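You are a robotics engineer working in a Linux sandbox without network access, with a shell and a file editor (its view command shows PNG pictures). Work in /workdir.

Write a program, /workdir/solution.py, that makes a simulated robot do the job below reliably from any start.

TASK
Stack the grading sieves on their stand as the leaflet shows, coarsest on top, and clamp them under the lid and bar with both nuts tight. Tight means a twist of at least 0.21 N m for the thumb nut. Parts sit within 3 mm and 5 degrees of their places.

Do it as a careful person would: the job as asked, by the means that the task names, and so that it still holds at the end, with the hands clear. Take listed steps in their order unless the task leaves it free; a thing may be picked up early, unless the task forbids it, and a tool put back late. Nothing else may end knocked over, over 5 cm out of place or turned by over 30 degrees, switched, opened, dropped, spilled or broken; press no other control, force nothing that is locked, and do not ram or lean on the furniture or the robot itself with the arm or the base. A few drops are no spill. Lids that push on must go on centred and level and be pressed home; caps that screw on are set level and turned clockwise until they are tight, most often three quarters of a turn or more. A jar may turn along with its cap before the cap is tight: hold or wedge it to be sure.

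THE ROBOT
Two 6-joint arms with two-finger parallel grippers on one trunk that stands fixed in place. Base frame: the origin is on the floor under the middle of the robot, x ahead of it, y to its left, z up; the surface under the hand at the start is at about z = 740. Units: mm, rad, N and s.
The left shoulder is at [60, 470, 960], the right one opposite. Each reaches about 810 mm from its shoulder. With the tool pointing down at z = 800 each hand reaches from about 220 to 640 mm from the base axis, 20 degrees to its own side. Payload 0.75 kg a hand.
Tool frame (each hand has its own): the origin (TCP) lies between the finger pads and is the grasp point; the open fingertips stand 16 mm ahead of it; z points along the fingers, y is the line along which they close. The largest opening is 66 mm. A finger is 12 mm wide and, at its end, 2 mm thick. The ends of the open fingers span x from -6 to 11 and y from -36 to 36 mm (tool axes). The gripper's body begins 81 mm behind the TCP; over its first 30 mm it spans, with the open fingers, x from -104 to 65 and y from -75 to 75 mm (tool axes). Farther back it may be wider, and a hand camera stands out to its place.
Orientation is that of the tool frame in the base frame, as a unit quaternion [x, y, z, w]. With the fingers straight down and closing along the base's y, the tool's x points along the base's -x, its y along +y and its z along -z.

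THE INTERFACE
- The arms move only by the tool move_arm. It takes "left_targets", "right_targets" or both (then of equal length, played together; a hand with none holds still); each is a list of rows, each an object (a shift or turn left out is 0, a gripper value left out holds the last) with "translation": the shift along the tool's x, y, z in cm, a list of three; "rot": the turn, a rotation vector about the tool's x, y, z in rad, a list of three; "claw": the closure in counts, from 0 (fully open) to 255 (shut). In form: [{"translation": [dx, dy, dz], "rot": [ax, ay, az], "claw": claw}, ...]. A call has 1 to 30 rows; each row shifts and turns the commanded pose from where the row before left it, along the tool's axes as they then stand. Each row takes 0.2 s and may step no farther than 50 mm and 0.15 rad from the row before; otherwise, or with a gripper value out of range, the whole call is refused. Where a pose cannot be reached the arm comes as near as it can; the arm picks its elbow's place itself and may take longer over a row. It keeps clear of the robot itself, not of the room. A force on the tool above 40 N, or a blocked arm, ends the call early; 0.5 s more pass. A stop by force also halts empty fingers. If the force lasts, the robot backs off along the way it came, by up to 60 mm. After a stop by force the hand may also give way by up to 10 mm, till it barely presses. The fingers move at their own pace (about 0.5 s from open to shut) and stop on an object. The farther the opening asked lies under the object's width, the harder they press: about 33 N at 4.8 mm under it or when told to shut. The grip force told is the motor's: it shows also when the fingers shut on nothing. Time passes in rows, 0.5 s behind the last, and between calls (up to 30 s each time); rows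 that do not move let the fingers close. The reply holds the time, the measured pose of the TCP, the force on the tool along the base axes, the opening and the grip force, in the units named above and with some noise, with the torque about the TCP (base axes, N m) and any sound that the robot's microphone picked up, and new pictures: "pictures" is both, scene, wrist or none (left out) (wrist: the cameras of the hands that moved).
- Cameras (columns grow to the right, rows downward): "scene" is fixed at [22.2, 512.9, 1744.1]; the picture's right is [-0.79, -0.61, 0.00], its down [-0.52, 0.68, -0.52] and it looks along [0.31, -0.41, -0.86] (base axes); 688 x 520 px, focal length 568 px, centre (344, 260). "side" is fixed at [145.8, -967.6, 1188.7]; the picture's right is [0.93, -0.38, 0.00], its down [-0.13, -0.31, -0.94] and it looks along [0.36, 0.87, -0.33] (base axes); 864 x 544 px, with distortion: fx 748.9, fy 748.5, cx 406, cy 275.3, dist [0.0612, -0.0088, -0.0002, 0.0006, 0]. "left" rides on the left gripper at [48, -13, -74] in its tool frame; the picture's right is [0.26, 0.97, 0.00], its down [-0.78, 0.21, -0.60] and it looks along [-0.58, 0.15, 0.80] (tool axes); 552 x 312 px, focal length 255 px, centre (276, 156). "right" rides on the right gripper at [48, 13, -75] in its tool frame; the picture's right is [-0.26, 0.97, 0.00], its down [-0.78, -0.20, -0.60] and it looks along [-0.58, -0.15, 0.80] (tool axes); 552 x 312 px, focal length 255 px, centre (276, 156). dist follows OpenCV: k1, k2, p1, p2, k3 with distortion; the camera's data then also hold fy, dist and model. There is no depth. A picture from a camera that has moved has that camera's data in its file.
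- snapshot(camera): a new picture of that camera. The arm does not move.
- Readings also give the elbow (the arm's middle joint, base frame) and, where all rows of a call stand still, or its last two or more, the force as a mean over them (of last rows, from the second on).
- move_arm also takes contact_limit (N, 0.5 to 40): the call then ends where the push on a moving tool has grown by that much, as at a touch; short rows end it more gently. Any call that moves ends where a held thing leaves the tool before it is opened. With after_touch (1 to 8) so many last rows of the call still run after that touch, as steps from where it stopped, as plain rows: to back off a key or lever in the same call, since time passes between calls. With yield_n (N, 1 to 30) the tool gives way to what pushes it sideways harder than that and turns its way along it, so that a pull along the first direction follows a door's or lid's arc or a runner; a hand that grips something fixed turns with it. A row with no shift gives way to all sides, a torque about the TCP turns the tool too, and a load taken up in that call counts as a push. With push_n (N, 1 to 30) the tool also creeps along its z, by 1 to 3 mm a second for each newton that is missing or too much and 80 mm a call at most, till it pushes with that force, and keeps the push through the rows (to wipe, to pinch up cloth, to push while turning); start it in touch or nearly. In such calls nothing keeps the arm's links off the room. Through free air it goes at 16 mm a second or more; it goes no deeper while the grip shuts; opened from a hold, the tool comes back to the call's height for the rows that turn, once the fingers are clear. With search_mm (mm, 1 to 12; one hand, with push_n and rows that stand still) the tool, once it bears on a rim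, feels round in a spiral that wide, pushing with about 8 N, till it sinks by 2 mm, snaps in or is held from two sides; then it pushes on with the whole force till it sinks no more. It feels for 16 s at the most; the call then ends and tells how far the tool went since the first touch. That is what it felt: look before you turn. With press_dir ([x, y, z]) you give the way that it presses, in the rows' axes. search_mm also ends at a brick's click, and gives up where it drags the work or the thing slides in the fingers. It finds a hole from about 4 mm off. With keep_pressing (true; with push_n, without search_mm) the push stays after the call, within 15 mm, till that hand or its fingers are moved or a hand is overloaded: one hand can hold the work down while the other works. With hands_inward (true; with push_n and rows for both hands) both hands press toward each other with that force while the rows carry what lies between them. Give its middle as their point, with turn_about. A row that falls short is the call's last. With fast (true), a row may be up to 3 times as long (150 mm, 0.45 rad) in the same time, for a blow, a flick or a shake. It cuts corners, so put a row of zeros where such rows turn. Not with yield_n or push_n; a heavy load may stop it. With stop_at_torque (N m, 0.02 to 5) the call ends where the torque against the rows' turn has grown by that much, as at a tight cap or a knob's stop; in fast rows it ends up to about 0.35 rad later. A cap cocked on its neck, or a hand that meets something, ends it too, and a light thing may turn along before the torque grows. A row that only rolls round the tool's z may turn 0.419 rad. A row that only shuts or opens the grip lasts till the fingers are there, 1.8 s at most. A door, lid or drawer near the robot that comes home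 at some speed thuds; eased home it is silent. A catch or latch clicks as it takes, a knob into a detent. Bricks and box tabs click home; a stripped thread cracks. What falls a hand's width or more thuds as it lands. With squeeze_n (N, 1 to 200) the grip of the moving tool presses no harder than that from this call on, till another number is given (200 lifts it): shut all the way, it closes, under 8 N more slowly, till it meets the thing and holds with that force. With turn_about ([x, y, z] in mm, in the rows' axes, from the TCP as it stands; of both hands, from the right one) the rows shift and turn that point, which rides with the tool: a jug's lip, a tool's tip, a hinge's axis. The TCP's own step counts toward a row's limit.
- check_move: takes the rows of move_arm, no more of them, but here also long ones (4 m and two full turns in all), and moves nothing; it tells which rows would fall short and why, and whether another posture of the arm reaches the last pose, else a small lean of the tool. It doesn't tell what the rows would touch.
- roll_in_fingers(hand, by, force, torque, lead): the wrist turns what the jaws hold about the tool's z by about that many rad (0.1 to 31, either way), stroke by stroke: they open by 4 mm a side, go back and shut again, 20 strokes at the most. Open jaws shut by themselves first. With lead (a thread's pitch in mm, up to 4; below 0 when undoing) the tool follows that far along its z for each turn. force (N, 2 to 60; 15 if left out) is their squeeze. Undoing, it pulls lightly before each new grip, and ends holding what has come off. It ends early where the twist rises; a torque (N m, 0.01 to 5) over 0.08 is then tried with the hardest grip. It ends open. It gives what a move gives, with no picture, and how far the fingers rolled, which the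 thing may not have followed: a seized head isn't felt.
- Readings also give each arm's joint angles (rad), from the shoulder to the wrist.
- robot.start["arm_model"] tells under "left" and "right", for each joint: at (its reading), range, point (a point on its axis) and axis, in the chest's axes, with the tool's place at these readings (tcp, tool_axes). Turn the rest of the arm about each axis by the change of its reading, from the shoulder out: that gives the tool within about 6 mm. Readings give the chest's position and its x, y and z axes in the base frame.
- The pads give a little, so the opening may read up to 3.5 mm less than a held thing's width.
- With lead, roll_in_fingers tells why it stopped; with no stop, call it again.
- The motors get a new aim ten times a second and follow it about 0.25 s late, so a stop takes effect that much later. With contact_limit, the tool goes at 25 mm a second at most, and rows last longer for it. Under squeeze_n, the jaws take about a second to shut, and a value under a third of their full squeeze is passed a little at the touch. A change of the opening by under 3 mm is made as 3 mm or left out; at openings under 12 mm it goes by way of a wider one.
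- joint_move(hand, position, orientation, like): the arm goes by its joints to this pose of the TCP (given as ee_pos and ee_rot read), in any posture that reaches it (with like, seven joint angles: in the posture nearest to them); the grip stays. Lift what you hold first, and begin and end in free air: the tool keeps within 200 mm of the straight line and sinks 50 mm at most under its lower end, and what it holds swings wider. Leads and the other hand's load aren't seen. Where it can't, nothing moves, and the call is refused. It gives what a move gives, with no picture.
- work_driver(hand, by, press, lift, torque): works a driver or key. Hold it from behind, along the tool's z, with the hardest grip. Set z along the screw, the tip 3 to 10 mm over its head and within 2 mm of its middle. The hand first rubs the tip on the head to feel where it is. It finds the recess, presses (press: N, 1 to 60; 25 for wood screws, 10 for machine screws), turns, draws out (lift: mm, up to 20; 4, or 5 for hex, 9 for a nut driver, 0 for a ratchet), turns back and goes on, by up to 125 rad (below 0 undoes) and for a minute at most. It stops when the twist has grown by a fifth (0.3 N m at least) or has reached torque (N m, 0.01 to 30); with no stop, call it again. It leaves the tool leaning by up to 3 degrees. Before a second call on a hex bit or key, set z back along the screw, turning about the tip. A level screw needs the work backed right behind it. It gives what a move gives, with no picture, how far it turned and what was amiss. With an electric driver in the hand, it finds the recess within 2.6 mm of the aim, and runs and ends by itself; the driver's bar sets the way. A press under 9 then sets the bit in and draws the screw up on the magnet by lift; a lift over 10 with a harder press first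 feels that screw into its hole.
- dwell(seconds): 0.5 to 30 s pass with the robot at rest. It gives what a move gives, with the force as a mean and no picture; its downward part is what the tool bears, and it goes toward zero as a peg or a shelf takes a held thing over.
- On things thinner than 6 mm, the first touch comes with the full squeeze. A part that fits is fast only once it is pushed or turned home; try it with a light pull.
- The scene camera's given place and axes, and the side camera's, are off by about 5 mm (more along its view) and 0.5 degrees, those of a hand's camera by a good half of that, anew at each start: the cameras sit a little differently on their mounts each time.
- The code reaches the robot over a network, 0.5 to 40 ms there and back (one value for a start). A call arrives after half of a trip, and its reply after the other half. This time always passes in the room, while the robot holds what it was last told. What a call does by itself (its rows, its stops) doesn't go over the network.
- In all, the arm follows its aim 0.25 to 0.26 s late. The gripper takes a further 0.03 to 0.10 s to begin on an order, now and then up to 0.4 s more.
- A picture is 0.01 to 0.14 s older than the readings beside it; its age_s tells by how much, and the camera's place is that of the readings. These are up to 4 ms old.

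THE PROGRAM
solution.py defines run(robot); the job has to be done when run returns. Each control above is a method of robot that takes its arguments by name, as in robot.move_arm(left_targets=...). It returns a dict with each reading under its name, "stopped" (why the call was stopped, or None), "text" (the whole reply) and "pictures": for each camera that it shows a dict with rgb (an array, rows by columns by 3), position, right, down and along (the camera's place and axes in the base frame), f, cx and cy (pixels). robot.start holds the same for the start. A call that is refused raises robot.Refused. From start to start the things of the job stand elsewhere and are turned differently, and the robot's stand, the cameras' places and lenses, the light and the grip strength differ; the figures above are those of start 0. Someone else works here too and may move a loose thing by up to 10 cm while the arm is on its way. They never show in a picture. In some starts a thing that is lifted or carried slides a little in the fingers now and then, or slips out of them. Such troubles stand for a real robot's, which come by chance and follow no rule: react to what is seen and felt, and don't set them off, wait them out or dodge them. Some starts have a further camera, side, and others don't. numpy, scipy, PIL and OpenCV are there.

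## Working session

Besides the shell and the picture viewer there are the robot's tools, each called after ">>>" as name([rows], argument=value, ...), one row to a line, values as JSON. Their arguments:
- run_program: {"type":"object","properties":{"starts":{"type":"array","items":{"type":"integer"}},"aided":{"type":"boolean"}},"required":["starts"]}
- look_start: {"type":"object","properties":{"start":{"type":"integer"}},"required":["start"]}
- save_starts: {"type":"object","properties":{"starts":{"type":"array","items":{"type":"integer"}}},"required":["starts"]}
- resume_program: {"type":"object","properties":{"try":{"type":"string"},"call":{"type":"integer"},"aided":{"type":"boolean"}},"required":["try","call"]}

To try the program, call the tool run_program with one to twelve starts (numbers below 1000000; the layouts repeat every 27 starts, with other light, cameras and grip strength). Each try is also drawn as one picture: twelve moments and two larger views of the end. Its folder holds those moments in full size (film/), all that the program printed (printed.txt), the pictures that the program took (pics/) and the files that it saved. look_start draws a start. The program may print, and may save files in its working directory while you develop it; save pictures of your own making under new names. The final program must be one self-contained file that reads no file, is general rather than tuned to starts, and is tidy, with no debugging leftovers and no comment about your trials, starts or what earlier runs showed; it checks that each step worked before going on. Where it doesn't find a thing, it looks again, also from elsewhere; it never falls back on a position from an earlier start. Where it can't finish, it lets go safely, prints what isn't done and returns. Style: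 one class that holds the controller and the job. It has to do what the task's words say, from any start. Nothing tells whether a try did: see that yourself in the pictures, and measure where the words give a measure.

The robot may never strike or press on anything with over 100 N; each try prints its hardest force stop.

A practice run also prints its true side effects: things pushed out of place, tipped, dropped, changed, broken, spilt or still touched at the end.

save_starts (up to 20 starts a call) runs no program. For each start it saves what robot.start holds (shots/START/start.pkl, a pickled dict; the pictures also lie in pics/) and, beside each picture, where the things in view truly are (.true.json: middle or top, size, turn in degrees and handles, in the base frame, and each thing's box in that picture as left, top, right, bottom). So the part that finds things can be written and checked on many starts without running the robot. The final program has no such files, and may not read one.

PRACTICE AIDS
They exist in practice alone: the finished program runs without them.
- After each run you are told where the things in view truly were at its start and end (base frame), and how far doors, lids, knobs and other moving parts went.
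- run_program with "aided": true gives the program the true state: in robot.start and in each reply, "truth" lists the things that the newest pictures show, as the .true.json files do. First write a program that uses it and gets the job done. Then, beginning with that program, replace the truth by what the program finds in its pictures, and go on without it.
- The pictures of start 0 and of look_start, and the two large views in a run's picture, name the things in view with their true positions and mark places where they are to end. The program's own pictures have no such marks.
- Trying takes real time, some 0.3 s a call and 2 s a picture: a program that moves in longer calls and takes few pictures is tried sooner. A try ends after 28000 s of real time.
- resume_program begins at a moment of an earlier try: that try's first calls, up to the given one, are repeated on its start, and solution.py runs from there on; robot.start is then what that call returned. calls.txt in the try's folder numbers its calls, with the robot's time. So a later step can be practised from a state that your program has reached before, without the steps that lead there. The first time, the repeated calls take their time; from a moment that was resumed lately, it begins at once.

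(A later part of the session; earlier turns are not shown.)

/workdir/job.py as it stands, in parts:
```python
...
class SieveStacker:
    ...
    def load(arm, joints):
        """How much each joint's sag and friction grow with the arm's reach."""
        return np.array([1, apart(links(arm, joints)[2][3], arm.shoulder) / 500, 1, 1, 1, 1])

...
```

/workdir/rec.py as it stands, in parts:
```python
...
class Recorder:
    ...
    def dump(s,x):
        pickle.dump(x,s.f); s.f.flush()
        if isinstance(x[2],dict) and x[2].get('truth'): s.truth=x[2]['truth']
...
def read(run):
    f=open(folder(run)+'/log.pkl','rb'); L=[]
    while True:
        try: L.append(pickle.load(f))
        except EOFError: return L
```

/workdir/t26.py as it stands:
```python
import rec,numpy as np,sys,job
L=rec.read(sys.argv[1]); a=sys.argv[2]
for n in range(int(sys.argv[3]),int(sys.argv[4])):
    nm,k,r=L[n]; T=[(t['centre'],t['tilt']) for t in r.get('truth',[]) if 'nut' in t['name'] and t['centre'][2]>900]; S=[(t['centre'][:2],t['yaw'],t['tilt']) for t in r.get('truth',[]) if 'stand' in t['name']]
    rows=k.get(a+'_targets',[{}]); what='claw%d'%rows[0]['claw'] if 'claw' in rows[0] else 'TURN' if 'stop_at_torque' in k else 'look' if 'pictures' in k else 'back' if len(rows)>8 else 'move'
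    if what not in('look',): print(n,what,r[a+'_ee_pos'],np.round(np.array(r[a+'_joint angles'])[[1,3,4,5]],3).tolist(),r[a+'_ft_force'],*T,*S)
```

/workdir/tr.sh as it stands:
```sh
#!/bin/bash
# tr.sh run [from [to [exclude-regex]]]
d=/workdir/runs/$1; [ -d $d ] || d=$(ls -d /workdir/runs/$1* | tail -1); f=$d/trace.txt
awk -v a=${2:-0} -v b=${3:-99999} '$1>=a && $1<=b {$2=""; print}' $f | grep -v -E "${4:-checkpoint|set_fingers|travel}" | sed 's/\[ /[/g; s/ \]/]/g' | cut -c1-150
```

>>> run_program(starts=[23,24,25,26,27,28,29,30,31,32,34,38], aided=true)

```text
start 23: the program ran to its end; ended at 1228 s after 706 calls; force stops 0; side effects: none; picture: runs/023_start23/film.png
truly, at the start (base frame, mm): sieve stand middle [519.0, 13.0, 854.0], turned -85.0 degrees; catch pan middle [522.0, -195.0, 762.0], turned 31.0 degrees; grading sieve middle [374.0, 364.0, 762.0], turned -98.0 degrees; grading sieve middle [430.0, -377.0, 762.0], turned -87.0 degrees; grading sieve middle [638.0, 449.0, 761.0], turned 8.0 degrees; grading sieve middle [342.0, 1.0, 754.0], turned 126.0 degrees; grading sieve middle [368.0, 156.0, 759.0], turned -172.0 degrees; grading sieve middle [560.0, 267.0, 762.0], turned -90.0 degrees; sieve lid middle [598.0, -404.0, 760.0], turned -152.0 degrees; clamp bar middle [326.0, -315.0, 760.0], turned -87.0 degrees; thumb nut middle [323.0, 272.0, 756.0], turned -29.0 degrees; thumb nut middle [518.0, 162.0, 748.0], turned -170.0 degrees; parts board middle [461.0, -307.0, 747.0], turned -87.0 degrees; parts board middle [460.0, 335.0, 744.0], turned -90.0 degrees; leaflet middle [746.0, 18.0, 873.0], turned -90.0 degrees
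truly, at the end (base frame, mm): sieve stand middle [435.0, 10.0, 854.0], turned -109.0 degrees; catch pan middle [436.0, 10.0, 774.0], turned 107.0 degrees; grading sieve middle [436.0, 10.0, 796.0], turned -99.0 degrees; grading sieve middle [437.0, 9.0, 818.0], turned -4.0 degrees; grading sieve middle [436.0, 9.0, 840.0], turned -19.0 degrees; grading sieve middle [436.0, 10.0, 862.0], turned 169.0 degrees; grading sieve middle [435.0, 9.0, 884.0], turned 34.0 degrees; grading sieve middle [435.0, 9.0, 906.0], turned -120.0 degrees; sieve lid middle [435.0, 10.0, 927.0], turned -83.0 degrees; clamp bar middle [436.0, 10.0, 946.0], turned -110.0 degrees; thumb nut middle [459.0, 78.0, 959.0], turned -60.0 degrees; thumb nut middle [411.0, -58.0, 959.0], turned -140.0 degrees; parts board middle [460.0, 335.0, 744.0], turned -90.0 degrees; parts board middle [461.0, -307.0, 747.0], turned -87.0 degrees
Setback: the first nut has moved out of the middle of the hand
Setback: the first nut is not on its stud
Setback: the first nut is out of reach
Setback: the first nut is out of reach
Setback: the first nut is out of reach
Setback: the first nut is out of reach
Setback: the first nut is out of reach
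Not done: the first nut is not tight
real 1984 s cpu 135 s

start 24: the program ran to its end; ended at 1240 s after 784 calls; force stops 0; side effects: none; picture: runs/023_start24/film.png
truly, at the start (base frame, mm): sieve stand middle [533.0, 202.0, 854.0], turned -87.0 degrees; catch pan middle [414.0, -59.0, 762.0], turned -86.0 degrees; grading sieve middle [424.0, 611.0, 762.0], turned -92.0 degrees; grading sieve middle [422.0, -195.0, 762.0], turned -86.0 degrees; grading sieve middle [559.0, 605.0, 762.0], turned -92.0 degrees; grading sieve middle [548.0, -51.0, 762.0], turned -86.0 degrees; grading sieve middle [346.0, 208.0, 754.0], turned -161.0 degrees; grading sieve middle [554.0, 470.0, 762.0], turned -92.0 degrees; sieve lid middle [611.0, -207.0, 760.0], turned -159.0 degrees; clamp bar middle [318.0, -133.0, 760.0], turned -86.0 degrees; thumb nut middle [466.0, 410.0, 756.0], turned -172.0 degrees; thumb nut middle [476.0, 345.0, 748.0], turned 115.0 degrees; parts board middle [453.0, -125.0, 747.0], turned -86.0 degrees; parts board middle [456.0, 542.0, 744.0], turned -92.0 degrees; leaflet middle [754.0, 200.0, 873.0], turned -92.0 degrees
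truly, at the end (base frame, mm): sieve stand middle [486.0, 212.0, 854.0], turned -117.0 degrees; catch pan middle [487.0, 212.0, 774.0], turned -29.0 degrees; grading sieve middle [487.0, 212.0, 796.0], turned 139.0 degrees; grading sieve middle [487.0, 212.0, 818.0], turned -4.0 degrees; grading sieve middle [487.0, 213.0, 840.0], turned 116.0 degrees; grading sieve middle [487.0, 213.0, 862.0], turned -98.0 degrees; grading sieve middle [487.0, 213.0, 884.0], turned -131.0 degrees; grading sieve middle [487.0, 213.0, 906.0], turned 140.0 degrees; sieve lid middle [486.0, 213.0, 927.0], turned -51.0 degrees; clamp bar middle [486.0, 213.0, 946.0], turned 63.0 degrees; thumb nut middle [454.0, 148.0, 959.0], turned -83.0 degrees; thumb nut middle [519.0, 276.0, 959.0], turned -88.0 degrees; parts board middle [456.0, 542.0, 744.0], turned -92.0 degrees; parts board middle [453.0, -125.0, 747.0], turned -86.0 degrees
The sieves are stacked and clamped.
real 2036 s cpu 93 s

start 25: the program ran to its end; ended at 641 s after 370 calls; force stops 0; side effects: none; picture: runs/023_start25/film.png
truly, at the start (base frame, mm): sieve stand middle [540.0, 53.0, 854.0], turned -154.0 degrees; catch pan middle [459.0, -174.0, 762.0], turned -103.0 degrees; grading sieve middle [453.0, 517.0, 762.0], turned -110.0 degrees; grading sieve middle [472.0, -371.0, 762.0], turned 80.0 degrees; grading sieve middle [696.0, 456.0, 761.0], turned -93.0 degrees; grading sieve middle [607.0, -196.0, 762.0], turned -89.0 degrees; grading sieve middle [480.0, 267.0, 762.0], turned 128.0 degrees; grading sieve middle [616.0, 300.0, 762.0], turned -90.0 degrees; sieve lid middle [624.0, -412.0, 760.0], turned 82.0 degrees; clamp bar middle [373.0, -268.0, 760.0], turned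 -89.0 degrees; thumb nut middle [314.0, 362.0, 748.0], turned -147.0 degrees; thumb nut middle [379.0, 89.0, 748.0], turned 43.0 degrees; parts board middle [508.0, -266.0, 747.0], turned -89.0 degrees
truly, at the end (base frame, mm): sieve stand middle [398.0, 7.0, 854.0], turned 87.0 degrees; catch pan middle [398.0, 7.0, 774.0], turned -63.0 degrees; grading sieve middle [399.0, 7.0, 796.0], turned 142.0 degrees; grading sieve middle [399.0, 7.0, 818.0], turned 173.0 degrees; grading sieve middle [399.0, 7.0, 840.0], turned -107.0 degrees; grading sieve middle [400.0, 8.0, 862.0], turned -111.0 degrees; grading sieve middle [400.0, 8.0, 884.0], turned 28.0 degrees; grading sieve middle [401.0, 8.0, 906.0], turned -101.0 degrees; sieve lid middle [624.0, -412.0, 760.0], turned 82.0 degrees; clamp bar middle [373.0, -268.0, 760.0], turned -89.0 degrees; thumb nut middle [314.0, 362.0, 748.0], turned -147.0 degrees; thumb nut middle [386.0, 259.0, 756.0], turned 12.0 degrees; parts board middle [516.0, 368.0, 744.0], turned -90.0 degrees; parts board middle [508.0, -266.0, 747.0], turned -89.0 degrees
Setback: the right arm cannot reach that far
Setback: the right arm cannot reach that far
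Setback: the right arm cannot reach that far
Setback: the right arm cannot reach that far
Setback: the right arm cannot reach that far
Setback: the right arm cannot reach that far
Not done: the lid is not in place; the bar is not in place; the first nut is not in place; the second nut is not in place; the first nut is not tight; the second nut is not tight
real 950 s cpu 59 s

start 26: the program ran to its end; ended at 1092 s after 660 calls; force stops 0; side effects: none; picture: runs/023_start26/film.png
truly, at the start (base frame, mm): sieve stand middle [522.0, 9.0, 854.0], turned -89.0 degrees; catch pan middle [422.0, -176.0, 762.0], turned -32.0 degrees; grading sieve middle [424.0, 400.0, 762.0], turned -93.0 degrees; grading sieve middle [452.0, -374.0, 762.0], turned -118.0 degrees; grading sieve middle [581.0, 405.0, 762.0], turned -39.0 degrees; grading sieve middle [559.0, -224.0, 762.0], turned -92.0 degrees; grading sieve middle [308.0, 272.0, 762.0], turned 42.0 degrees; grading sieve middle [527.0, 213.0, 762.0], turned -163.0 degrees; sieve lid middle [608.0, -370.0, 760.0], turned -136.0 degrees; clamp bar middle [322.0, -285.0, 760.0], turned -92.0 degrees; thumb nut middle [324.0, 80.0, 748.0], turned -125.0 degrees; thumb nut middle [322.0, 477.0, 756.0], turned 157.0 degrees; parts board middle [457.0, -289.0, 747.0], turned -92.0 degrees
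truly, at the end (base frame, mm): sieve stand middle [411.0, -3.0, 854.0], turned -87.0 degrees; catch pan middle [410.0, -2.0, 774.0], turned -51.0 degrees; grading sieve middle [410.0, -2.0, 796.0], turned 169.0 degrees; grading sieve middle [409.0, -2.0, 818.0], turned -15.0 degrees; grading sieve middle [409.0, -2.0, 840.0], turned -142.0 degrees; grading sieve middle [409.0, -2.0, 862.0], turned -19.0 degrees; grading sieve middle [409.0, -2.0, 884.0], turned -55.0 degrees; grading sieve middle [409.0, -2.0, 906.0], turned -153.0 degrees; sieve lid middle [409.0, -2.0, 927.0], turned -43.0 degrees; clamp bar middle [410.0, -3.0, 946.0], turned -87.0 degrees; thumb nut middle [415.0, -75.0, 959.0], turned -26.0 degrees; thumb nut middle [406.0, 69.0, 959.0], turned -56.0 degrees; parts board middle [456.0, 330.0, 744.0], turned -93.0 degrees; parts board middle [456.0, -289.0, 747.0], turned -92.0 degrees
The sieves are stacked and clamped.
real 1837 s cpu 77 s

start 27: the program ran to its end; ended at 1235 s after 743 calls; force stops 0; side effects: none; picture: runs/023_start27/film.png
truly, at the start (base frame, mm): sieve stand middle [564.0, 32.0, 854.0], turned -87.0 degrees; catch pan middle [457.0, -235.0, 762.0], turned -88.0 degrees; grading sieve middle [368.0, 417.0, 762.0], turned -130.0 degrees; grading sieve middle [461.0, -371.0, 762.0], turned -88.0 degrees; grading sieve middle [648.0, 413.0, 762.0], turned 162.0 degrees; grading sieve middle [403.0, -69.0, 754.0], turned -35.0 degrees; grading sieve middle [468.0, 258.0, 762.0], turned -89.0 degrees; grading sieve middle [603.0, 260.0, 762.0], turned -89.0 degrees; sieve lid middle [646.0, -412.0, 760.0], turned 40.0 degrees; clamp bar middle [359.0, -306.0, 760.0], turned -88.0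 degrees; thumb nut middle [443.0, 108.0, 748.0], turned -97.0 degrees; thumb nut middle [428.0, 38.0, 748.0], turned -37.0 degrees; parts board middle [494.0, -302.0, 747.0], turned -88.0 degrees
truly, at the end (base frame, mm): sieve stand middle [382.0, 11.0, 854.0], turned -97.0 degrees; catch pan middle [382.0, 11.0, 774.0], turned 9.0 degrees; grading sieve middle [381.0, 12.0, 796.0], turned 123.0 degrees; grading sieve middle [381.0, 12.0, 818.0], turned 9.0 degrees; grading sieve middle [381.0, 12.0, 840.0], turned 158.0 degrees; grading sieve middle [381.0, 12.0, 862.0], turned 8.0 degrees; grading sieve middle [381.0, 13.0, 884.0], turned 160.0 degrees; grading sieve middle [382.0, 13.0, 906.0], turned -106.0 degrees; sieve lid middle [382.0, 13.0, 927.0], turned 122.0 degrees; clamp bar middle [381.0, 10.0, 946.0], turned -97.0 degrees; thumb nut middle [391.0, 83.0, 959.0], turned 138.0 degrees; thumb nut middle [373.0, -60.0, 959.0], turned -64.0 degrees; parts board middle [502.0, 327.0, 744.0], turned -89.0 degrees; parts board middle [494.0, -302.0, 747.0], turned -88.0 degrees
Setback: the yellow was not at its place
The sieves are stacked and clamped.
real 1947 s cpu 90 s

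start 28: the program ran to its end; ended at 1266 s after 737 calls; force stops 0; side effects: none; picture: runs/023_start28/film.png
truly, at the start (base frame, mm): sieve stand middle [552.0, 23.0, 854.0], turned -80.0 degrees; catch pan middle [555.0, -211.0, 762.0], turned -106.0 degrees; grading sieve middle [327.0, 103.0, 754.0], turned -52.0 degrees; grading sieve middle [430.0, -345.0, 762.0], turned -91.0 degrees; grading sieve middle [581.0, 439.0, 762.0], turned -104.0 degrees; grading sieve middle [401.0, -32.0, 754.0], turned -92.0 degrees; grading sieve middle [412.0, 401.0, 762.0], turned 141.0 degrees; grading sieve middle [557.0, 282.0, 762.0], turned -86.0 degrees; sieve lid middle [581.0, -396.0, 760.0], turned 75.0 degrees; clamp bar middle [331.0, -275.0, 760.0], turned -91.0 degrees; thumb nut middle [414.0, 269.0, 756.0], turned -165.0 degrees; thumb nut middle [293.0, -26.0, 748.0], turned 66.0 degrees; parts board middle [452.0, 342.0, 744.0], turned -86.0 degrees; parts board middle [466.0, -277.0, 747.0], turned -91.0 degrees
truly, at the end (base frame, mm): sieve stand middle [411.0, 40.0, 854.0], turned -119.0 degrees; catch pan middle [411.0, 40.0, 774.0], turned -54.0 degrees; grading sieve middle [411.0, 41.0, 796.0], turned -178.0 degrees; grading sieve middle [411.0, 41.0, 818.0], turned -30.0 degrees; grading sieve middle [411.0, 41.0, 840.0], turned 125.0 degrees; grading sieve middle [411.0, 41.0, 862.0], turned -104.0 degrees; grading sieve middle [412.0, 40.0, 884.0], turned 5.0 degrees; grading sieve middle [412.0, 40.0, 906.0], turned 109.0 degrees; sieve lid middle [413.0, 40.0, 927.0], turned 136.0 degrees; clamp bar middle [411.0, 40.0, 946.0], turned -119.0 degrees; thumb nut middle [446.0, 103.0, 959.0], turned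 157.0 degrees; thumb nut middle [376.0, -23.0, 959.0], turned 27.0 degrees; parts board middle [452.0, 342.0, 744.0], turned -86.0 degrees; parts board middle [466.0, -277.0, 747.0], turned -91.0 degrees
Setback: the second nut has moved out of the middle of the hand
Setback: the second nut has moved out of the middle of the hand
The sieves are stacked and clamped.
real 2048 s cpu 87 s

start 29: the program ran to its end; ended at 1380 s after 825 calls; force stops 0; side effects: none; picture: runs/023_start29/film.png
truly, at the start (base frame, mm): sieve stand middle [516.0, 18.0, 854.0], turned -90.0 degrees; catch pan middle [351.0, -121.0, 760.0], turned 118.0 degrees; grading sieve middle [403.0, 436.0, 762.0], turned 84.0 degrees; grading sieve middle [427.0, -364.0, 762.0], turned -89.0 degrees; grading sieve middle [630.0, 417.0, 761.0], turned -162.0 degrees; grading sieve middle [506.0, -177.0, 762.0], turned 136.0 degrees; grading sieve middle [345.0, 228.0, 762.0], turned -77.0 degrees; grading sieve middle [569.0, 189.0, 762.0], turned 80.0 degrees; sieve lid middle [592.0, -413.0, 760.0], turned 96.0 degrees; clamp bar middle [326.0, -298.0, 760.0], turned -89.0 degrees; thumb nut middle [374.0, 58.0, 748.0], turned -97.0 degrees; thumb nut middle [357.0, 8.0, 748.0], turned -91.0 degrees; parts board middle [461.0, -296.0, 747.0], turned -89.0 degrees; parts board middle [458.0, 309.0, 744.0], turned -88.0 degrees
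truly, at the end (base frame, mm): sieve stand middle [435.0, 27.0, 854.0], turned -127.0 degrees; catch pan middle [436.0, 28.0, 774.0], turned 156.0 degrees; grading sieve middle [436.0, 28.0, 796.0], turned -52.0 degrees; grading sieve middle [437.0, 28.0, 818.0], turned -23.0 degrees; grading sieve middle [437.0, 29.0, 840.0], turned 150.0 degrees; grading sieve middle [437.0, 29.0, 862.0], turned -174.0 degrees; grading sieve middle [438.0, 29.0, 884.0], turned 147.0 degrees; grading sieve middle [438.0, 30.0, 906.0], turned 48.0 degrees; sieve lid middle [438.0, 30.0, 927.0], turned 143.0 degrees; clamp bar middle [434.0, 27.0, 946.0], turned -127.0 degrees; thumb nut middle [478.0, 85.0, 959.0], turned 12.0 degrees; thumb nut middle [392.0, -30.0, 959.0], turned 99.0 degrees; parts board middle [461.0, -296.0, 747.0], turned -89.0 degrees; parts board middle [458.0, 309.0, 744.0], turned -88.0 degrees
Setback: the pan was not at its place
Setback: the first nut has moved out of the middle of the hand
Setback: the first nut is not on its stud
Setback: the first nut is not on its stud
Setback: the first nut is not on its stud
Setback: the first nut is not on its stud
Setback: the first nut is out of reach
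Setback: the first nut is out of reach
Setback: the first nut is out of reach
Setback: the first nut is out of reach
Setback: the first nut is out of reach
Not done: the first nut is not tight
real 2225 s cpu 99 s

start 30: the program ran to its end; ended at 810 s after 453 calls; force stops 0; side effects: none; picture: runs/023_start30/film.png
truly, at the start (base frame, mm): sieve stand middle [446.0, -24.0, 854.0], turned -167.0 degrees; catch pan middle [381.0, -214.0, 762.0], turned -90.0 degrees; grading sieve middle [334.0, 460.0, 762.0], turned 54.0 degrees; grading sieve middle [397.0, -451.0, 760.0], turned -61.0 degrees; grading sieve middle [515.0, 440.0, 762.0], turned -116.0 degrees; grading sieve middle [516.0, -214.0, 762.0], turned -90.0 degrees; grading sieve middle [354.0, 253.0, 762.0], turned -91.0 degrees; grading sieve middle [489.0, 251.0, 762.0], turned -91.0 degrees; sieve lid middle [591.0, -374.0, 759.0], turned -28.0 degrees; clamp bar middle [281.0, -282.0, 760.0], turned -90.0 degrees; thumb nut middle [346.0, 106.0, 748.0], turned 10.0 degrees; thumb nut middle [524.0, 99.0, 748.0], turned -74.0 degrees; parts board middle [416.0, -282.0, 747.0], turned -90.0 degrees; parts board middle [391.0, 321.0, 744.0], turned -91.0 degrees; leaflet middle [696.0, 18.0, 873.0], turned -90.0 degrees
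truly, at the end (base frame, mm): sieve stand middle [346.0, -13.0, 854.0], turned 132.0 degrees; catch pan middle [346.0, -12.0, 774.0], turned 35.0 degrees; grading sieve middle [345.0, -12.0, 796.0], turned -37.0 degrees; grading sieve middle [345.0, -12.0, 818.0], turned 80.0 degrees; grading sieve middle [345.0, -11.0, 840.0], turned -159.0 degrees; grading sieve middle [345.0, -11.0, 862.0], turned 41.0 degrees; grading sieve middle [345.0, -10.0, 884.0], turned -151.0 degrees; grading sieve middle [346.0, -10.0, 906.0], turned -152.0 degrees; sieve lid middle [591.0, -374.0, 759.0], turned -28.0 degrees; clamp bar middle [281.0, -282.0, 760.0], turned -90.0 degrees; thumb nut middle [428.0, 354.0, 756.0], turned -2.0 degrees; thumb nut middle [420.0, -315.0, 756.0], turned -28.0 degrees; parts board middle [391.0, 321.0, 744.0], turned -91.0 degrees; parts board middle [416.0, -282.0, 747.0], turned -90.0 degrees
Setback: the fingers met something at the first nut
Setback: it found no way there; nothing moved
Setback: the right arm cannot reach that far
Setback: the right arm cannot reach that far
Setback: the right arm cannot reach that far
Setback: the right arm cannot reach that far
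Setback: the right arm cannot reach that far
Not done: the lid is not in place; the bar is not in place; the first nut is not in place; the second nut is not in place; the first nut is not tight; the second nut is not tight
real 1136 s cpu 82 s

start 31: the program ran to its end; ended at 1055 s after 635 calls; force stops 0; side effects: none; picture: runs/023_start31/film.png
truly, at the start (base frame, mm): sieve stand middle [481.0, 27.0, 854.0], turned -8.0 degrees; catch pan middle [415.0, -189.0, 762.0], turned -93.0 degrees; grading sieve middle [318.0, 531.0, 762.0], turned 26.0 degrees; grading sieve middle [423.0, -342.0, 762.0], turned -19.0 degrees; grading sieve middle [597.0, 385.0, 762.0], turned 94.0 degrees; grading sieve middle [550.0, -195.0, 762.0], turned -93.0 degrees; grading sieve middle [408.0, 317.0, 762.0], turned -91.0 degrees; grading sieve middle [538.0, 246.0, 762.0], turned -17.0 degrees; sieve lid middle [639.0, -334.0, 757.0], turned 57.0 degrees; clamp bar middle [312.0, -252.0, 760.0], turned -93.0 degrees; thumb nut middle [297.0, 310.0, 756.0], turned -42.0 degrees; thumb nut middle [315.0, 86.0, 748.0], turned -64.0 degrees; parts board middle [446.0, -258.0, 747.0], turned -93.0 degrees; parts board middle [444.0, 384.0, 744.0], turned -91.0 degrees; leaflet middle [745.0, 77.0, 873.0], turned -90.0 degrees
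truly, at the end (base frame, mm): sieve stand middle [361.0, 7.0, 854.0], turned -89.0 degrees; catch pan middle [362.0, 7.0, 774.0], turned -52.0 degrees; grading sieve middle [362.0, 8.0, 796.0], turned -75.0 degrees; grading sieve middle [362.0, 8.0, 818.0], turned 84.0 degrees; grading sieve middle [362.0, 8.0, 840.0], turned -6.0 degrees; grading sieve middle [362.0, 8.0, 862.0], turned -47.0 degrees; grading sieve middle [362.0, 7.0, 884.0], turned 168.0 degrees; grading sieve middle [362.0, 7.0, 906.0], turned -147.0 degrees; sieve lid middle [362.0, 7.0, 927.0], turned 148.0 degrees; clamp bar middle [361.0, 7.0, 946.0], turned -89.0 degrees; thumb nut middle [360.0, 79.0, 959.0], turned -51.0 degrees; thumb nut middle [362.0, -65.0, 959.0], turned 19.0 degrees; parts board middle [444.0, 384.0, 744.0], turned -91.0 degrees; parts board middle [446.0, -258.0, 747.0], turned -93.0 degrees
The sieves are stacked and clamped.
real 1782 s cpu 72 s

start 32: the program ran to its end; ended at 1312 s after 787 calls; force stops 0; side effects: none; picture: runs/023_start32/film.png
truly, at the start (base frame, mm): sieve stand middle [551.0, 49.0, 854.0], turned 1.0 degrees; catch pan middle [460.0, -161.0, 762.0], turned -47.0 degrees; grading sieve middle [500.0, 442.0, 762.0], turned -164.0 degrees; grading sieve middle [479.0, -358.0, 762.0], turned -86.0 degrees; grading sieve middle [694.0, 419.0, 761.0], turned -41.0 degrees; grading sieve middle [604.0, -213.0, 762.0], turned -86.0 degrees; grading sieve middle [569.0, 229.0, 762.0], turned 140.0 degrees; grading sieve middle [362.0, 72.0, 754.0], turned -38.0 degrees; sieve lid middle [650.0, -395.0, 760.0], turned 49.0 degrees; clamp bar middle [374.0, -297.0, 760.0], turned -86.0 degrees; thumb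 nut middle [327.0, 203.0, 748.0], turned -146.0 degrees; thumb nut middle [341.0, 423.0, 749.0], turned -170.0 degrees; parts board middle [509.0, -288.0, 747.0], turned -86.0 degrees; parts board middle [516.0, 318.0, 744.0], turned -90.0 degrees
truly, at the end (base frame, mm): sieve stand middle [403.0, 19.0, 854.0], turned 77.0 degrees; catch pan middle [403.0, 19.0, 774.0], turned 41.0 degrees; grading sieve middle [403.0, 19.0, 796.0], turned 84.0 degrees; grading sieve middle [403.0, 19.0, 818.0], turned 2.0 degrees; grading sieve middle [403.0, 19.0, 840.0], turned -63.0 degrees; grading sieve middle [403.0, 18.0, 862.0], turned -58.0 degrees; grading sieve middle [403.0, 18.0, 884.0], turned 160.0 degrees; grading sieve middle [402.0, 18.0, 906.0], turned -90.0 degrees; sieve lid middle [402.0, 18.0, 927.0], turned 126.0 degrees; clamp bar middle [404.0, 20.0, 946.0], turned -103.0 degrees; thumb nut middle [387.0, -51.0, 959.0], turned -26.0 degrees; thumb nut middle [419.0, 89.0, 959.0], turned 56.0 degrees; parts board middle [516.0, 318.0, 744.0], turned -90.0 degrees; parts board middle [509.0, -288.0, 747.0], turned -86.0 degrees
The sieves are stacked and clamped.
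real 2117 s cpu 98 s

start 34: the program ran to its end; ended at 2502 s after 1732 calls; force stops 0; side effects: none; picture: runs/023_start34/film.png
truly, at the start (base frame, mm): sieve stand middle [647.0, 113.0, 854.0], turned -98.0 degrees; catch pan middle [446.0, -11.0, 760.0], turned -109.0 degrees; grading sieve middle [451.0, 580.0, 761.0], turned -156.0 degrees; grading sieve middle [541.0, -294.0, 762.0], turned -128.0 degrees; grading sieve middle [595.0, 528.0, 762.0], turned -15.0 degrees; grading sieve middle [663.0, -121.0, 762.0], turned -92.0 degrees; grading sieve middle [429.0, 251.0, 760.0], turned 95.0 degrees; grading sieve middle [638.0, 357.0, 762.0], turned -53.0 degrees; sieve lid middle [736.0, -293.0, 759.0], turned 27.0 degrees; clamp bar middle [426.0, -181.0, 760.0], turned -92.0 degrees; thumb nut middle [392.0, 159.0, 748.0], turned -4.0 degrees; thumb nut middle [525.0, 116.0, 748.0], turned 109.0 degrees; parts board middle [561.0, -186.0, 747.0], turned -92.0 degrees
truly, at the end (base frame, mm): sieve stand middle [647.0, 113.0, 854.0], turned -98.0 degrees; catch pan middle [530.0, 667.0, 754.0], turned 60.0 degrees; grading sieve middle [451.0, 580.0, 761.0], turned -156.0 degrees; grading sieve middle [541.0, -294.0, 762.0], turned -128.0 degrees; grading sieve middle [595.0, 528.0, 762.0], turned -15.0 degrees; grading sieve middle [663.0, -121.0, 762.0], turned -92.0 degrees; grading sieve middle [433.0, 401.0, 762.0], turned 99.0 degrees; grading sieve middle [638.0, 357.0, 762.0], turned -53.0 degrees; sieve lid middle [417.0, 84.0, 752.0], turned 17.0 degrees; clamp bar middle [663.0, 653.0, 745.0], turned -150.0 degrees; thumb nut middle [481.0, 327.0, 756.0], turned -7.0 degrees; thumb nut middle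 [541.0, 316.0, 756.0], turned 50.0 degrees; parts board middle [549.0, 427.0, 744.0], turned -86.0 degrees
Setback: the way for the stand does not come clear
Setback: the way for the stand does not come clear
Setback: the way for the stand does not come clear
Setback: the lid slipped out of the fingers
Setback: the way for the stand does not come clear
Setback: the lid slipped out of the fingers
Setback: the lid slipped out of the fingers
Setback: the lid slipped out of the fingers
Setback: the lid slipped out of the fingers
Not done: the pan is not in place; the purple is not in place; the blue is not in place; the green is not in place; the yellow is not in place; the orange is not in place; the red is not in place; the lid is not in place; the bar is not in place; the first nut is not in place; the second nut is not in place; the first nut is not tight; the second nut is not tight
real 3164 s cpu 287 s

start 38: the program ran to its end; ended at 1238 s after 753 calls; force stops 0; side effects: none; picture: runs/023_start38/film.png
truly, at the start (base frame, mm): sieve stand middle [557.0, 110.0, 854.0], turned -79.0 degrees; catch pan middle [464.0, -131.0, 762.0], turned -86.0 degrees; grading sieve middle [472.0, 498.0, 762.0], turned -87.0 degrees; grading sieve middle [491.0, -340.0, 762.0], turned -175.0 degrees; grading sieve middle [649.0, 532.0, 762.0], turned 84.0 degrees; grading sieve middle [395.0, 112.0, 754.0], turned 73.0 degrees; grading sieve middle [479.0, 362.0, 762.0], turned -87.0 degrees; grading sieve middle [613.0, 369.0, 762.0], turned -87.0 degrees; sieve lid middle [637.0, -290.0, 760.0], turned 159.0 degrees; clamp bar middle [369.0, -205.0, 760.0], turned -86.0 degrees; thumb nut middle [379.0, 530.0, 756.0], turned -45.0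 degrees; thumb nut middle [384.0, 467.0, 756.0], turned -13.0 degrees; parts board middle [504.0, -197.0, 747.0], turned -86.0 degrees; parts board middle [510.0, 432.0, 744.0], turned -87.0 degrees
truly, at the end (base frame, mm): sieve stand middle [455.0, 126.0, 854.0], turned -142.0 degrees; catch pan middle [455.0, 125.0, 774.0], turned -67.0 degrees; grading sieve middle [454.0, 126.0, 796.0], turned 78.0 degrees; grading sieve middle [455.0, 126.0, 818.0], turned -141.0 degrees; grading sieve middle [455.0, 126.0, 840.0], turned 54.0 degrees; grading sieve middle [454.0, 127.0, 862.0], turned -52.0 degrees; grading sieve middle [454.0, 127.0, 884.0], turned 135.0 degrees; grading sieve middle [454.0, 127.0, 906.0], turned 131.0 degrees; sieve lid middle [454.0, 126.0, 927.0], turned -173.0 degrees; clamp bar middle [455.0, 127.0, 946.0], turned 38.0 degrees; thumb nut middle [511.0, 170.0, 959.0], turned 125.0 degrees; thumb nut middle [398.0, 81.0, 959.0], turned 23.0 degrees; parts board middle [510.0, 432.0, 744.0], turned -87.0 degrees; parts board middle [504.0, -197.0, 747.0], turned -86.0 degrees
The sieves are stacked and clamped.
real 1925 s cpu 92 s
```

```bash
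cd /workdir; grep -n '!!\|STOPPED\|SOUND\| tighten' runs/023_start23/trace.txt | tail -22 | cut -c1-150; python t33.py 023_start23 023_start28 023_start29 023_start24 023_start26 023_start27 023_start31 023_start32 023_start38 | cut -c1-170 | grep -v " pull" | tail -70
```

```text
592: 501  839.4  tighten second nut
645: 565  957.3     STOPPED stopped in row 3 (right hand): the torque grew by the amount asked; the commanded pose is now the measured one
652: 573  964.6     STOPPED stopped in row 4 (right hand): the torque grew by the amount asked; the commanded pose is now the measured one
657: 578  971.3  checkpoint tighten real 1538
695: 611 1016.5     STOPPED stopped in row 2 (left hand): it sank and bears again, or is held from two sides; the commanded pose is now the measured o
708: 616 1030.0  tighten first nut
725: 634 1060.7     STOPPED stopped in row 19 (left hand): the held thing left the tool; the commanded pose is now the measured one
729: 637 1068.1    !! stroke RuntimeError('the first nut has moved out of the middle of the hand')
733: 640 1071.6  tighten first nut
774: 682 1159.1     STOPPED stopped in row 19 (left hand): the held thing left the tool; the commanded pose is now the measured one
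778: 685 1167.1    !! stroke RuntimeError('the first nut is not on its stud')
790: 695 1214.5  tighten first nut
792: 696 1215.9   !! tighten RuntimeError('the first nut is out of reach')
795: 697 1217.0  tighten first nut
797: 698 1218.1   !! tighten RuntimeError('the first nut is out of reach')
800: 699 1219.2  tighten first nut
802: 700 1220.3   !! tighten RuntimeError('the first nut is out of reach')
805: 701 1221.4  tighten first nut
807: 702 1222.5   !! tighten RuntimeError('the first nut is out of reach')
810: 703 1223.6  tighten first nut
812: 704 1224.7   !! tighten RuntimeError('the first nut is out of reach')
start23 496 m:second feel d2,-2 y-1 t0 | 520 t:second TURN d8,-6 y-2 t0 | 634 t:first TURN d-2,3 y-3 t3 | 635 t:first move d-2,0 y0 t4 | 636 t:first claw42/200 d8,-1 y0 t
start28 621 t:second TURN d3,6 y1 t0 | 642 t:second TURN d5,0 y-4 t0 | 694 t:second TURN d-5,3 y0 t3 | 695 t:second move d-1,0 y0 t3 | 696 t:second claw42/200 d6,-3 y0 t0
start29 678 t:first TURN d4,0 y-3 t0 | 702 t:first TURN d-4,1 y0 t2 | 703 t:first move d0,0 y0 t2 | 704 t:first claw42/200 d4,-1 y0 t0 | 710 t:first TURN d9,2 y-6 t0 | 74
start24 
start26 530 t:first TURN d3,2 y2 t0
start27 613 t:first TURN d2,-1 y1 t0
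start31 
start32 
start38 
```

```bash
cd /workdir && python t26.py 023_start23 left 612 640 | sed 's/\.0//g' | cut -c1-200; ./tr.sh 023_start23 611 640 'checkpoint'; python t33.py 023_start29 | tr '|' '\n'
```

```text
612 move [423.9, 76.8, 982.2] [0.632, 0.89, 014, 1.566] [2, -1.6, 1.4] ([424, 74, 968], 13) ([408, -69, 959], 0) ([415, 3], -96, 0)
614 claw42 [423.9, 77.3, 982.4] [0.632, 0.888, 012, 1.569] [-7.1, 9, -4.6] ([423, 75, 966], 0) ([408, -69, 959], 0) ([415, 3], -96, 0)
615 move [423.4, 78.6, 1017.7] [0.651, 0.737, 01, 1.703] [-12.7, 13.5, -7.3] ([423, 75, 966], 0) ([408, -69, 959], 0) ([415, 3], -96, 0)
617 claw42 [423.5, 78.5, 1017.9] [0.653, 0.735, 01, 1.705] [-11.5, 12.5, -5.8] ([423, 75, 966], 0) ([408, -69, 959], 0) ([415, 3], -96, 0)
618 back [422.3, 76.8, 999.8] [0.702, 0.705, -003, 1.737] [-12.3, 13.7, -6.3] ([423, 75, 966], 0) ([408, -69, 959], 0) ([415, 3], -96, 0)
620 move [423.8, 74.4, 973.8] [0.703, 0.791, -002, 1.653] [14.9, -17.4, 4.3] ([423, 75, 966], 0) ([408, -69, 959], 0) ([415, 3], -96, 0)
621 move [422.8, 74.2, 973.8] [0.693, 0.808, 002, 1.641] [13.4, -14.6, 3.6] ([423, 75, 966], 0) ([408, -69, 959], 0) ([415, 3], -96, 0)
623 move [422.2, 74.7, 974.1] [0.691, 0.812, 003, 1.641] [0.5, -0.2, -3.4] ([423, 75, 966], 0) ([408, -69, 959], 0) ([415, 3], -96, 0)
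625 move [423.9, 76.7, 974.6] [0.691, 0.81, -01, 1.642] [9.6, -8.7, 1.4] ([423, 75, 966], 0) ([408, -69, 959], 0) ([415, 3], -96, 0)
626 move [424.8, 76.1, 973.2] [0.691, 0.815, -01, 1.632] [3.2, -3.4, 0.1] ([423, 75, 966], 0) ([408, -69, 959], 0) ([415, 3], -96, 0)
627 claw255 [423.4, 75.9, 973.4] [0.689, 0.815, -012, 1.637] [-1.5, 0.8, 0.3] ([423, 75, 966], 0) ([408, -69, 959], 0) ([415, 3], -96, 0)
628 TURN [423.8, 76, 974.1] [0.689, 0.813, -01, 1.639] [0.3, -1.6, -0.4] ([423, 75, 965], 0) ([408, -69, 959], 0) ([415, 3], -96, 0)
629 claw42 [424, 76.5, 974.3] [0.689, 0.812, -012, 1.641] [-8.3, 7.4, -4] ([423, 75, 965], 0) ([408, -69, 959], 0) ([415, 3], -96, 0)
631 back [423.8, 76.5, 974.1] [0.689, 0.813, -009, 1.641] [-3.3, 4, -1.7] ([423, 75, 965], 0) ([408, -69, 959], 0) ([415, 3], -96, 0)
632 move [423.6, 76.8, 974.8] [0.689, 0.812, -009, 1.642] [-8, 9.1, -4.3] ([423, 75, 965], 0) ([408, -69, 959], 0) ([415, 3], -96, 0)
633 claw255 [423.7, 75.4, 974.7] [0.689, 0.812, -009, 1.637] [6.7, -6.8, 2.8] ([423, 75, 965], 0) ([408, -69, 959], 0) ([415, 3], -96, 0)
634 TURN [442.6, 85.7, 978.3] [0.684, 0.81, -024, 1.611] [10.5, -11.3, 2.1] ([417, 78, 967], 3) ([396, -64, 961], 3) ([413, 6], -99, 3)
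635 move [438, 88.9, 979.4] [0.684, 0.806, -019, 1.641] [4.3, 0.4, -4] ([414, 79, 968], 4) ([393, -64, 962], 4) ([411, 6], -99, 4)
636 claw42 [421.3, 75.9, 980.3] [0.682, 0.805, -01, 1.653] [-3.2, 3.9, -5] ([430, 76, 964], 0) ([408, -66, 959], 0) ([419, 5], -99, 0)
638 claw0 [421.4, 75.7, 981.1] [0.682, 0.803, -01, 1.653] [3.3, -3.7, -1.2] ([430, 76, 964], 0) ([408, -66, 959], 0) ([419, 5], -99, 0)
639 move [424.6, 76.4, 980.2] [0.682, 0.806, -009, 1.642] [2.9, -3.6, 3.3] ([430, 76, 964], 0) ([408, -66, 959], 0) ([419, 5], -99, 0)
611  STOPPED stopped in row 2 (left hand): it sank and bears again, or is held from two sides; the commanded pose is now the measured one
612  feel 2.5 [1. -2.5 1.7] F [2. -1.6 1.4]
613  sight first nut [426.7 75.6 957.4] d[-0. -0. -0.1] t1.4 y-3.0 m0.53 s0.38 err[2.6 0.8 -2.6] T13/-34.0
613  sight first nut [426.8 76.2 955.] d[0.1 0.5 -2.5] t6.0 y-3.0 m0.65 s0.42 err[3.7 1.2 -5.1] T13/-34.0
613  held [0.7 -0. 20.] [-1.6 0.7 0.1] w 30.0
613  misfit first nut 2.0 [-0.2 0.2 0.] [1. -2.5 1.6]
613  let_go
614  set_fingers left 55.00 -> 55.00
615  settle True 0 miss [-0.2 -0.1 0.] [-0.2 0. 0.1] F [-12.7 13.5 -7.3]
616  sight first nut [424.2 76.4 958.2] d[-2.5 0.8 0.8] t0.0 y-3.0 m0.92 s0.92 err[1.2 1.4 0.2] T0/-34.0
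616  sight first nut [424.3 76.7 958.2] d[-2.4 1.1 0.8] t1.8 y-3.0 m0.95 s0.95 err[1.2 1.5 0.2] T0/-34.0
616  misfit first nut 2.4 [-0. -0. 0.] [-1.5 -1.7 2.4]
616  tighten first nut
617  set_fingers left 55.00 -> 55.00
618  travel left [425.6 76.6 994.9] miss [-1.5 -0.2 1.3]
619  sight first nut [427. 74.7 957.6] d[2.8 -1.7 1.8] t0.2 y-3.0 m0.91 s0.91 err[4. -0.3 -0.4] T0/-34.0
620  centre_camera left first nut
621  roll True q-0.40 M [0.29, 0.12, 0.0] w 55.0
622  sight first nut [425.9 78.1 956.7] d[-1. 3.4 -0.9] t0.2 y-3.0 m0.72 s0.69 err[2.9 3.1 -1.3] T0/-34.0
624  sight first nut [427.7 74.9 956.7] d[1.7 -3.3 -0.] t0.1 y-3.0 m0.88 s0.88 err[4.7 -0.1 -1.3] T0/-34.0
624  camera [0.9 -1.5 0.3]
625  settle True 1 miss [-0.7 -0.1 0.7] [-0.5 0.4 -0.3] F [9.6 -8.7 1.4]
627  set_fingers left 0 3 -> 31.00
628  roll True q-2.85 M [0.17, 0.11, 0.07] w 31.2
629  set_fingers left 55.00 -> 55.20
630  sight first nut [426.6 76.3 956.8] d[-0.2 -0.2 0.1] t0.1 y-3.0 m0.78 s0.78 err[3.6 1.3 -0.2] T0/11.0
631  stroke left first nut 5.60 0.30 -> False
631  settle True 0 miss [-0.5 -0.5 0.5] [-0.4 0.3 0.2] F [-3.3 4. -1.7]
633  set_fingers left 0 3 -> 31.80
634  STOPPED stopped in row 19 (left hand): the held thing left the tool; the commanded pose is now the measured one
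635  roll False q-2.73 M [-0.05, -0.28, 0.05] w 0.5
636  set_fingers left 55.00 -> 55.50
637  sight first nut [433. 77.7 956.] d[6.4 1.4 -0.8] t0.2 y-3.0 m0.80 s0.80 err[3. 1.7 -0.] T0/129.0
637  !! stroke RuntimeError('the first nut has moved out of the middle of the hand')
637  recover
638  set_fingers left 66 -> 65.50
640  settle True 0 miss [-1.2 -0.4 3.] [-0.1 0.2 -0.4] F [-12.1 13.7 -7.1]
640  tighten first nut
start29 678 t:first TURN d4,0 y-3 t0 
 702 t:first TURN d-4,1 y0 t2 
 703 t:first move d0,0 y0 t2 
 704 t:first claw42/200 d4,-1 y0 t0 
 710 t:first TURN d9,2 y-6 t0 
 747 t:first TURN d9,2 y-5 t0 
 772 t:first TURN d2,-1 y0 t1 
 773 t:first move d2,-1 y-1 t2 
 774 t:first claw42/200 d-4,2 y0 t0 
 782 t:first move d1,-1 y0 t1 
 801 t:first TURN d12,1 y-7 t0
```

```bash
cd /workdir && cat > t41.py <<'E'
"every nut stroke: squeeze, slip, hand and stand displacement"
import rec,sys,numpy as np,pickle,os
def rows(run):
    L=rec.read(run); out=[]
    for n,(nm,k,r) in enumerate(L):
        if 'stop_at_torque' in k and isinstance(r,dict):
            a='left' if 'left_targets' in k else 'right'; P=lambda i:np.array(L[i][2][a+'_ee_pos'])
            def T(i,name,near=None):
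                c=[t for t in L[i][2].get('truth',[]) if name in t['name']]
                return min(c,key=lambda t:np.linalg.norm(t['centre']-P(n-1))) if c else None
            j=next((i for i in range(n+1,min(n+4,len(L))) if 'claw' in L[i][1].get(a+'_targets',[{}])[0]),n)
            q=lambda i:L[i][2][a+'_joint angles'][6]
            try:
                turn=abs(q(n)-q(n-1)); slip=(T(n,'nut')['yaw']-T(n-1,'nut')['yaw']+np.degrees(turn)+180)%360-180
                out.append(dict(run=run,n=n,arm=a,sq=L[n-1][1].get('squeeze_n'),turn=turn,slip=slip,close=P(n-1)-P(n-2),hand=P(n)-P(n-1),opened=P(j)-P(n),w0=L[n-1][2][a+'_width'],w1=r[a+'_width'],
                  stand=np.array(T(j,'stand')['centre'][:2])-T(n-2,'stand')['centre'][:2],yaw=T(j,'stand')['yaw']-T(n-2,'stand')['yaw'],tilt=T(n,'stand')['tilt'],z=T(n,'nut')['centre'][2],stop=(r['stopped'] or '')[28:52],
                  reach=np.hypot(P(n)[0]-60,abs(P(n)[1]-(470 if a=='left' else -470))),tz=P(n-1)[2]-T(n-1,'nut')['centre'][2],grip=L[n-1][2][a+'_grip_force']))
            except Exception as e: pass
    return out
if __name__=='__main__':
    A=[x for run in sys.argv[1:] for x in rows(run)]
    pickle.dump(A,open('v/strokes.pkl','wb'))
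E
python t41.py $(ls runs | grep '^02[23]') && python - <<'E'
import pickle,numpy as np
np.set_printoptions(precision=1,suppress=True,linewidth=200)
A=pickle.load(open('v/strokes.pkl','rb'))
for sq in (3,5,200):
    S=[a for a in A if a['sq']==sq]; bad=[a for a in S if np.hypot(*a['stand'])>2.5 or a['tilt']>0]
    print('squeeze',sq,len(S),'bad',len(bad),'slip pct',np.percentile([a['slip'] for a in S if a['turn']>5],[5,25,50,75,95]),'hand',np.percentile([np.hypot(*a['hand'][:2]) for a in S],[50,75,95]))
    for a in bad: print('  ',a['run'],a['n'],'turn%.1f slip%d'%(a['turn'],a['slip']),'close',a['close'],'hand',a['hand'],'open',a['opened'],'w',a['w0'],a['w1'],'stand',a['stand'],a['yaw'],a['tilt'],'z',a['z'],'R%d tz%.0f'%(a['reach'],a['tz']),a['stop'][:12])
E
```

```text
squeeze 3 137 bad 14 slip pct [-1.9  2.5  7.6 17.3 43.6] hand [0.8 1.4 9.1]
   023_start23 520 turn5.6 slip23 close [ 0.6 -0.2  0.9] hand [ 6.1 -2.  -1.2] open [ 0.5 -0.1 -1. ] w 30.8 30.5 stand [ 8. -6.] -2.0 0 z 964.0 R534 tz9 
   023_start23 634 turn5.5 slip136 close [ 0.1 -1.4 -0.1] hand [18.9 10.3  3.6] open [-21.3  -9.8   2. ] w 31.8 14.5 stand [4. 2.] -3.0 3 z 967.0 R542 tz10 ): the held 
   023_start23 682 turn5.6 slip-134 close [-0.7 -0.5  0.2] hand [-2.4  1.   4.4] open [ 3.5 -0.5  1.8] w 31.8 27.5 stand [16.  5.] -10.0 0 z 959.0 R536 tz16 ): the held 
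   023_start26 530 turn5.6 slip47 close [-1.2 -0.5  0.1] hand [3.8 0.1 0.9] open [ 0.1 -0.6 -0.6] w 31.0 30.6 stand [3. 2.] 2.0 0 z 959.0 R532 tz13 
   023_start28 621 turn4.8 slip120 close [0.2 0.1 1.2] hand [19.9 20.5  3.6] open [-22.  -21.9  -1.6] w 31.6 0.0 stand [3. 6.] 1.0 0 z 964.0 R529 tz5 ): the held 
   023_start28 642 turn5.1 slip179 close [-0.2 -1.3  2.2] hand [21.8 20.9  1.5] open [-23.5 -24.1   3.5] w 31.0 0.0 stand [5. 1.] -3.0 0 z 964.0 R528 tz9 ): the held 
   023_start28 694 turn5.4 slip111 close [-0.2 -0.4  3.4] hand [ 9.4  5.1 -2. ] open [-4.6 -2.1 -0.7] w 31.6 19.5 stand [0. 0.] 0.0 3 z 961.0 R536 tz15 ): the held 
   023_start28 711 turn5.6 slip-41 close [ 0.   0.4 -3.1] hand [8.3 2.9 7.6] open [-5.6 -2.3  1. ] w 31.6 29.8 stand [0. 0.] 0.0 2 z 961.0 R536 tz7 ): the held 
   023_start29 678 turn5.2 slip169 close [-0.3 -1.   3. ] hand [24.3 20.7 -1.2] open [-29.2 -25.6   3.9] w 31.7 1.1 stand [4. 1.] -2.0 0 z 960.0 R523 tz16 ): the held 
   023_start29 702 turn5.6 slip-127 close [-0.5 -0.7  0.4] hand [ 5.5 -1.3  3.1] open [-2.4  2.5 -0.7] w 31.7 25.2 stand [0. 0.] 0.0 2 z 960.0 R528 tz16 ): the held 
   023_start29 710 turn2.4 slip128 close [-0.4 -0.7  0.1] hand [-6.3  0.7  2.2] open [ 5.8 -5.2  7.4] w 31.7 21.2 stand [9. 2.] -6.0 0 z 959.0 R519 tz18 : the held t
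   023_start29 747 turn2.5 slip136 close [ 0.2 -0.5 -0.3] hand [-3.6  3.1  2.7] open [-2.4 -8.1  1.2] w 31.1 21.6 stand [9. 2.] -5.0 0 z 959.0 R531 tz17 : the held t
   023_start29 772 turn2.1 slip116 close [-0.4 -1.  -1.6] hand [-11.1  -5.5   1.5] open [12.6  6.2  6.2] w 30.9 30.9 stand [0. 0.] -1.0 1 z 960.0 R543 tz18 : the held t
   023_start29 801 turn2.8 slip151 close [ 0.7 -0.5  0.8] hand [1.6 6.9 1.8] open [-11.  -14.6   4.1] w 31.3 16.2 stand [12.  1.] -8.0 0 z 959.0 R544 tz15 ): the held 
squeeze 5 109 bad 6 slip pct [-2.6  0.4  2.2 10.5 20.7] hand [0.7 1.2 4.5]
   022_start13 507 turn5.6 slip54 close [0.6 0.4 1.4] hand [ 1.   3.6 -0.2] open [-0.1  0.6 -0.5] w 31.6 27.4 stand [ 5. -8.] -6.0 0 z 959.0 R534 tz17 
   022_start14 578 turn2.4 slip48 close [ 1.  -1.4  3.5] hand [-1.1  5.   0.7] open [ 1.2 -3.8  1.9] w 31.0 22.6 stand [13. 23.] 344.0 0 z 964.0 R510 tz14 : the held t
   022_start15 617 turn5.6 slip9 close [-1.1  1.3 -2.2] hand [1.3 3.8 0.5] open [-1.2 -2.6  0.2] w 31.3 30.7 stand [2. 4.] 3.0 0 z 960.0 R532 tz9 
   022_start17 493 turn2.4 slip98 close [-0.9  2.8 -3.3] hand [ 8.9 -0.1  2.6] open [6.6 9.8 1.2] w 31.0 21.8 stand [ 1. 11.] 12.0 6 z 966.0 R483 tz6 : the held t
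   022_start19 584 turn5.6 slip27 close [-0.3 -0.8  0.6] hand [4.5 0.1 1.4] open [-2.8 -0.3  0. ] w 31.6 29.9 stand [3. 3.] 3.0 0 z 964.0 R531 tz12 
   022_start19 604 turn5.6 slip13 close [-1.3  1.7 -1.4] hand [-0.4 -0.9  0.6] open [-0.2  0.3  1.1] w 31.6 30.7 stand [2. 2.] 1.0 0 z 961.0 R522 tz10 
squeeze 200 62 bad 1 slip pct [0.4 2.5 5.2 7.3 8.9] hand [0.4 0.8 2. ]
   022_start22 528 turn3.6 slip-2 close [0.3 0.1 0.5] hand [-5.3 -0.8 -0.5] open [7.5 2.7 4.4] w 30.6 29.8 stand [ 2. -2.] 1.0 0 z 959.0 R526 tz9 d): the torq
```

```bash
cd /workdir && python - <<'E'
import pickle,numpy as np
np.set_printoptions(precision=1,suppress=True,linewidth=200)
A=pickle.load(open('v/strokes.pkl','rb'))
S=[a for a in A if a['sq']==200 and a['turn']>1.5]
print(len(S)); 
for a in S: print(a['run'],a['n'],'turn%.1f slip%d'%(a['turn'],a['slip']),'close',a['close'],'hand',a['hand'],'open',a['opened'],a['stand'],a['tilt'],a['z'],a['grip'])
print(np.percentile([a['grip'] for a in A if a['sq']==3],[5,50,95]),np.percentile([a['grip'] for a in A if a['sq']==5],[5,50,95]))
E
ls runs | cut -c1-3 | uniq -c | tr '\n' ' '; for d in runs/0[01]* runs/02[01]*; do c=$(grep -c "stroke" $d/trace.txt 2>/dev/null); [ "${c:-0}" -gt 0 ] && echo -n "$d:$c "; done
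```

```text
12
022_start13 611 turn3.5 slip6 close [-0.7 -0.3 -0.7] hand [ 0.3  0.  -0.1] open [-0.2 -0.3  0. ] [0. 0.] 0 959.0 33.1
022_start17 513 turn4.8 slip5 close [-0.5 -0.3  0.1] hand [ 0.8 -0.1 -0.4] open [3.2 2.1 0. ] [0. 0.] 0 959.0 33.2
022_start18 805 turn5.2 slip0 close [-0.9 -0.3 -0.2] hand [-0.4 -0.1 -0.6] open [0.8 0.1 1.8] [0. 0.] 0 959.0 33.2
022_start19 506 turn4.6 slip7 close [-0.4  1.1  0.8] hand [-0.3  0.2 -0.2] open [1.8 0.2 2.1] [0. 0.] 0 959.0 33.0
022_start19 625 turn2.4 slip-1 close [ 0.2  0.1 -0.3] hand [-0.3  0.1 -0.2] open [ 1.2 -1.2  0.5] [0. 0.] 0 959.0 33.1
022_start20 616 turn5.6 slip5 close [0.4 0.1 1.1] hand [-0.5 -0.3 -0.8] open [ 0.3 -0.5  0.2] [0. 0.] 0 959.0 21.2
022_start21 515 turn3.9 slip14 close [-0.2  0.3  0. ] hand [-2.   0.  -0.2] open [ 0.4 -0.4  0.4] [0. 0.] 0 959.0 31.4
022_start22 528 turn3.6 slip-2 close [0.3 0.1 0.5] hand [-5.3 -0.8 -0.5] open [7.5 2.7 4.4] [ 2. -2.] 0 959.0 33.0
023_start26 643 turn4.3 slip-1 close [-0.2  0.2  0. ] hand [ 0.   0.  -0.7] open [0.2 0.3 2.3] [0. 0.] 0 959.0 32.1
023_start27 613 turn4.6 slip0 close [ 1.5 -1.1  0.1] hand [-0.2 -1.  -0.8] open [-0.6  0.7  2.3] [ 2. -1.] 0 959.0 33.3
023_start28 557 turn2.7 slip19 close [-0.2  0.3 -1.9] hand [-1.  -0.7  0. ] open [1.2 1.9 4.2] [0. 0.] 0 959.0 25.0
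023_start29 570 turn5.1 slip9 close [0.  0.4 0. ] hand [-0.6  0.3 -0.7] open [ 1.4 -0.1  3.6] [0. 0.] 0 959.0 32.6
[2.1 3.5 5.3] [3.1 5.3 7.2]
      1 003       1 004       1 005       1 006       1 007       1 008       1 009       1 010       1 011       1 012       1 013      12 014       1 015       1 016       1 017       1 018       1 019       1 020      10 021      10 022      12 023 runs/021_start10:48 runs/021_start5:8 
```

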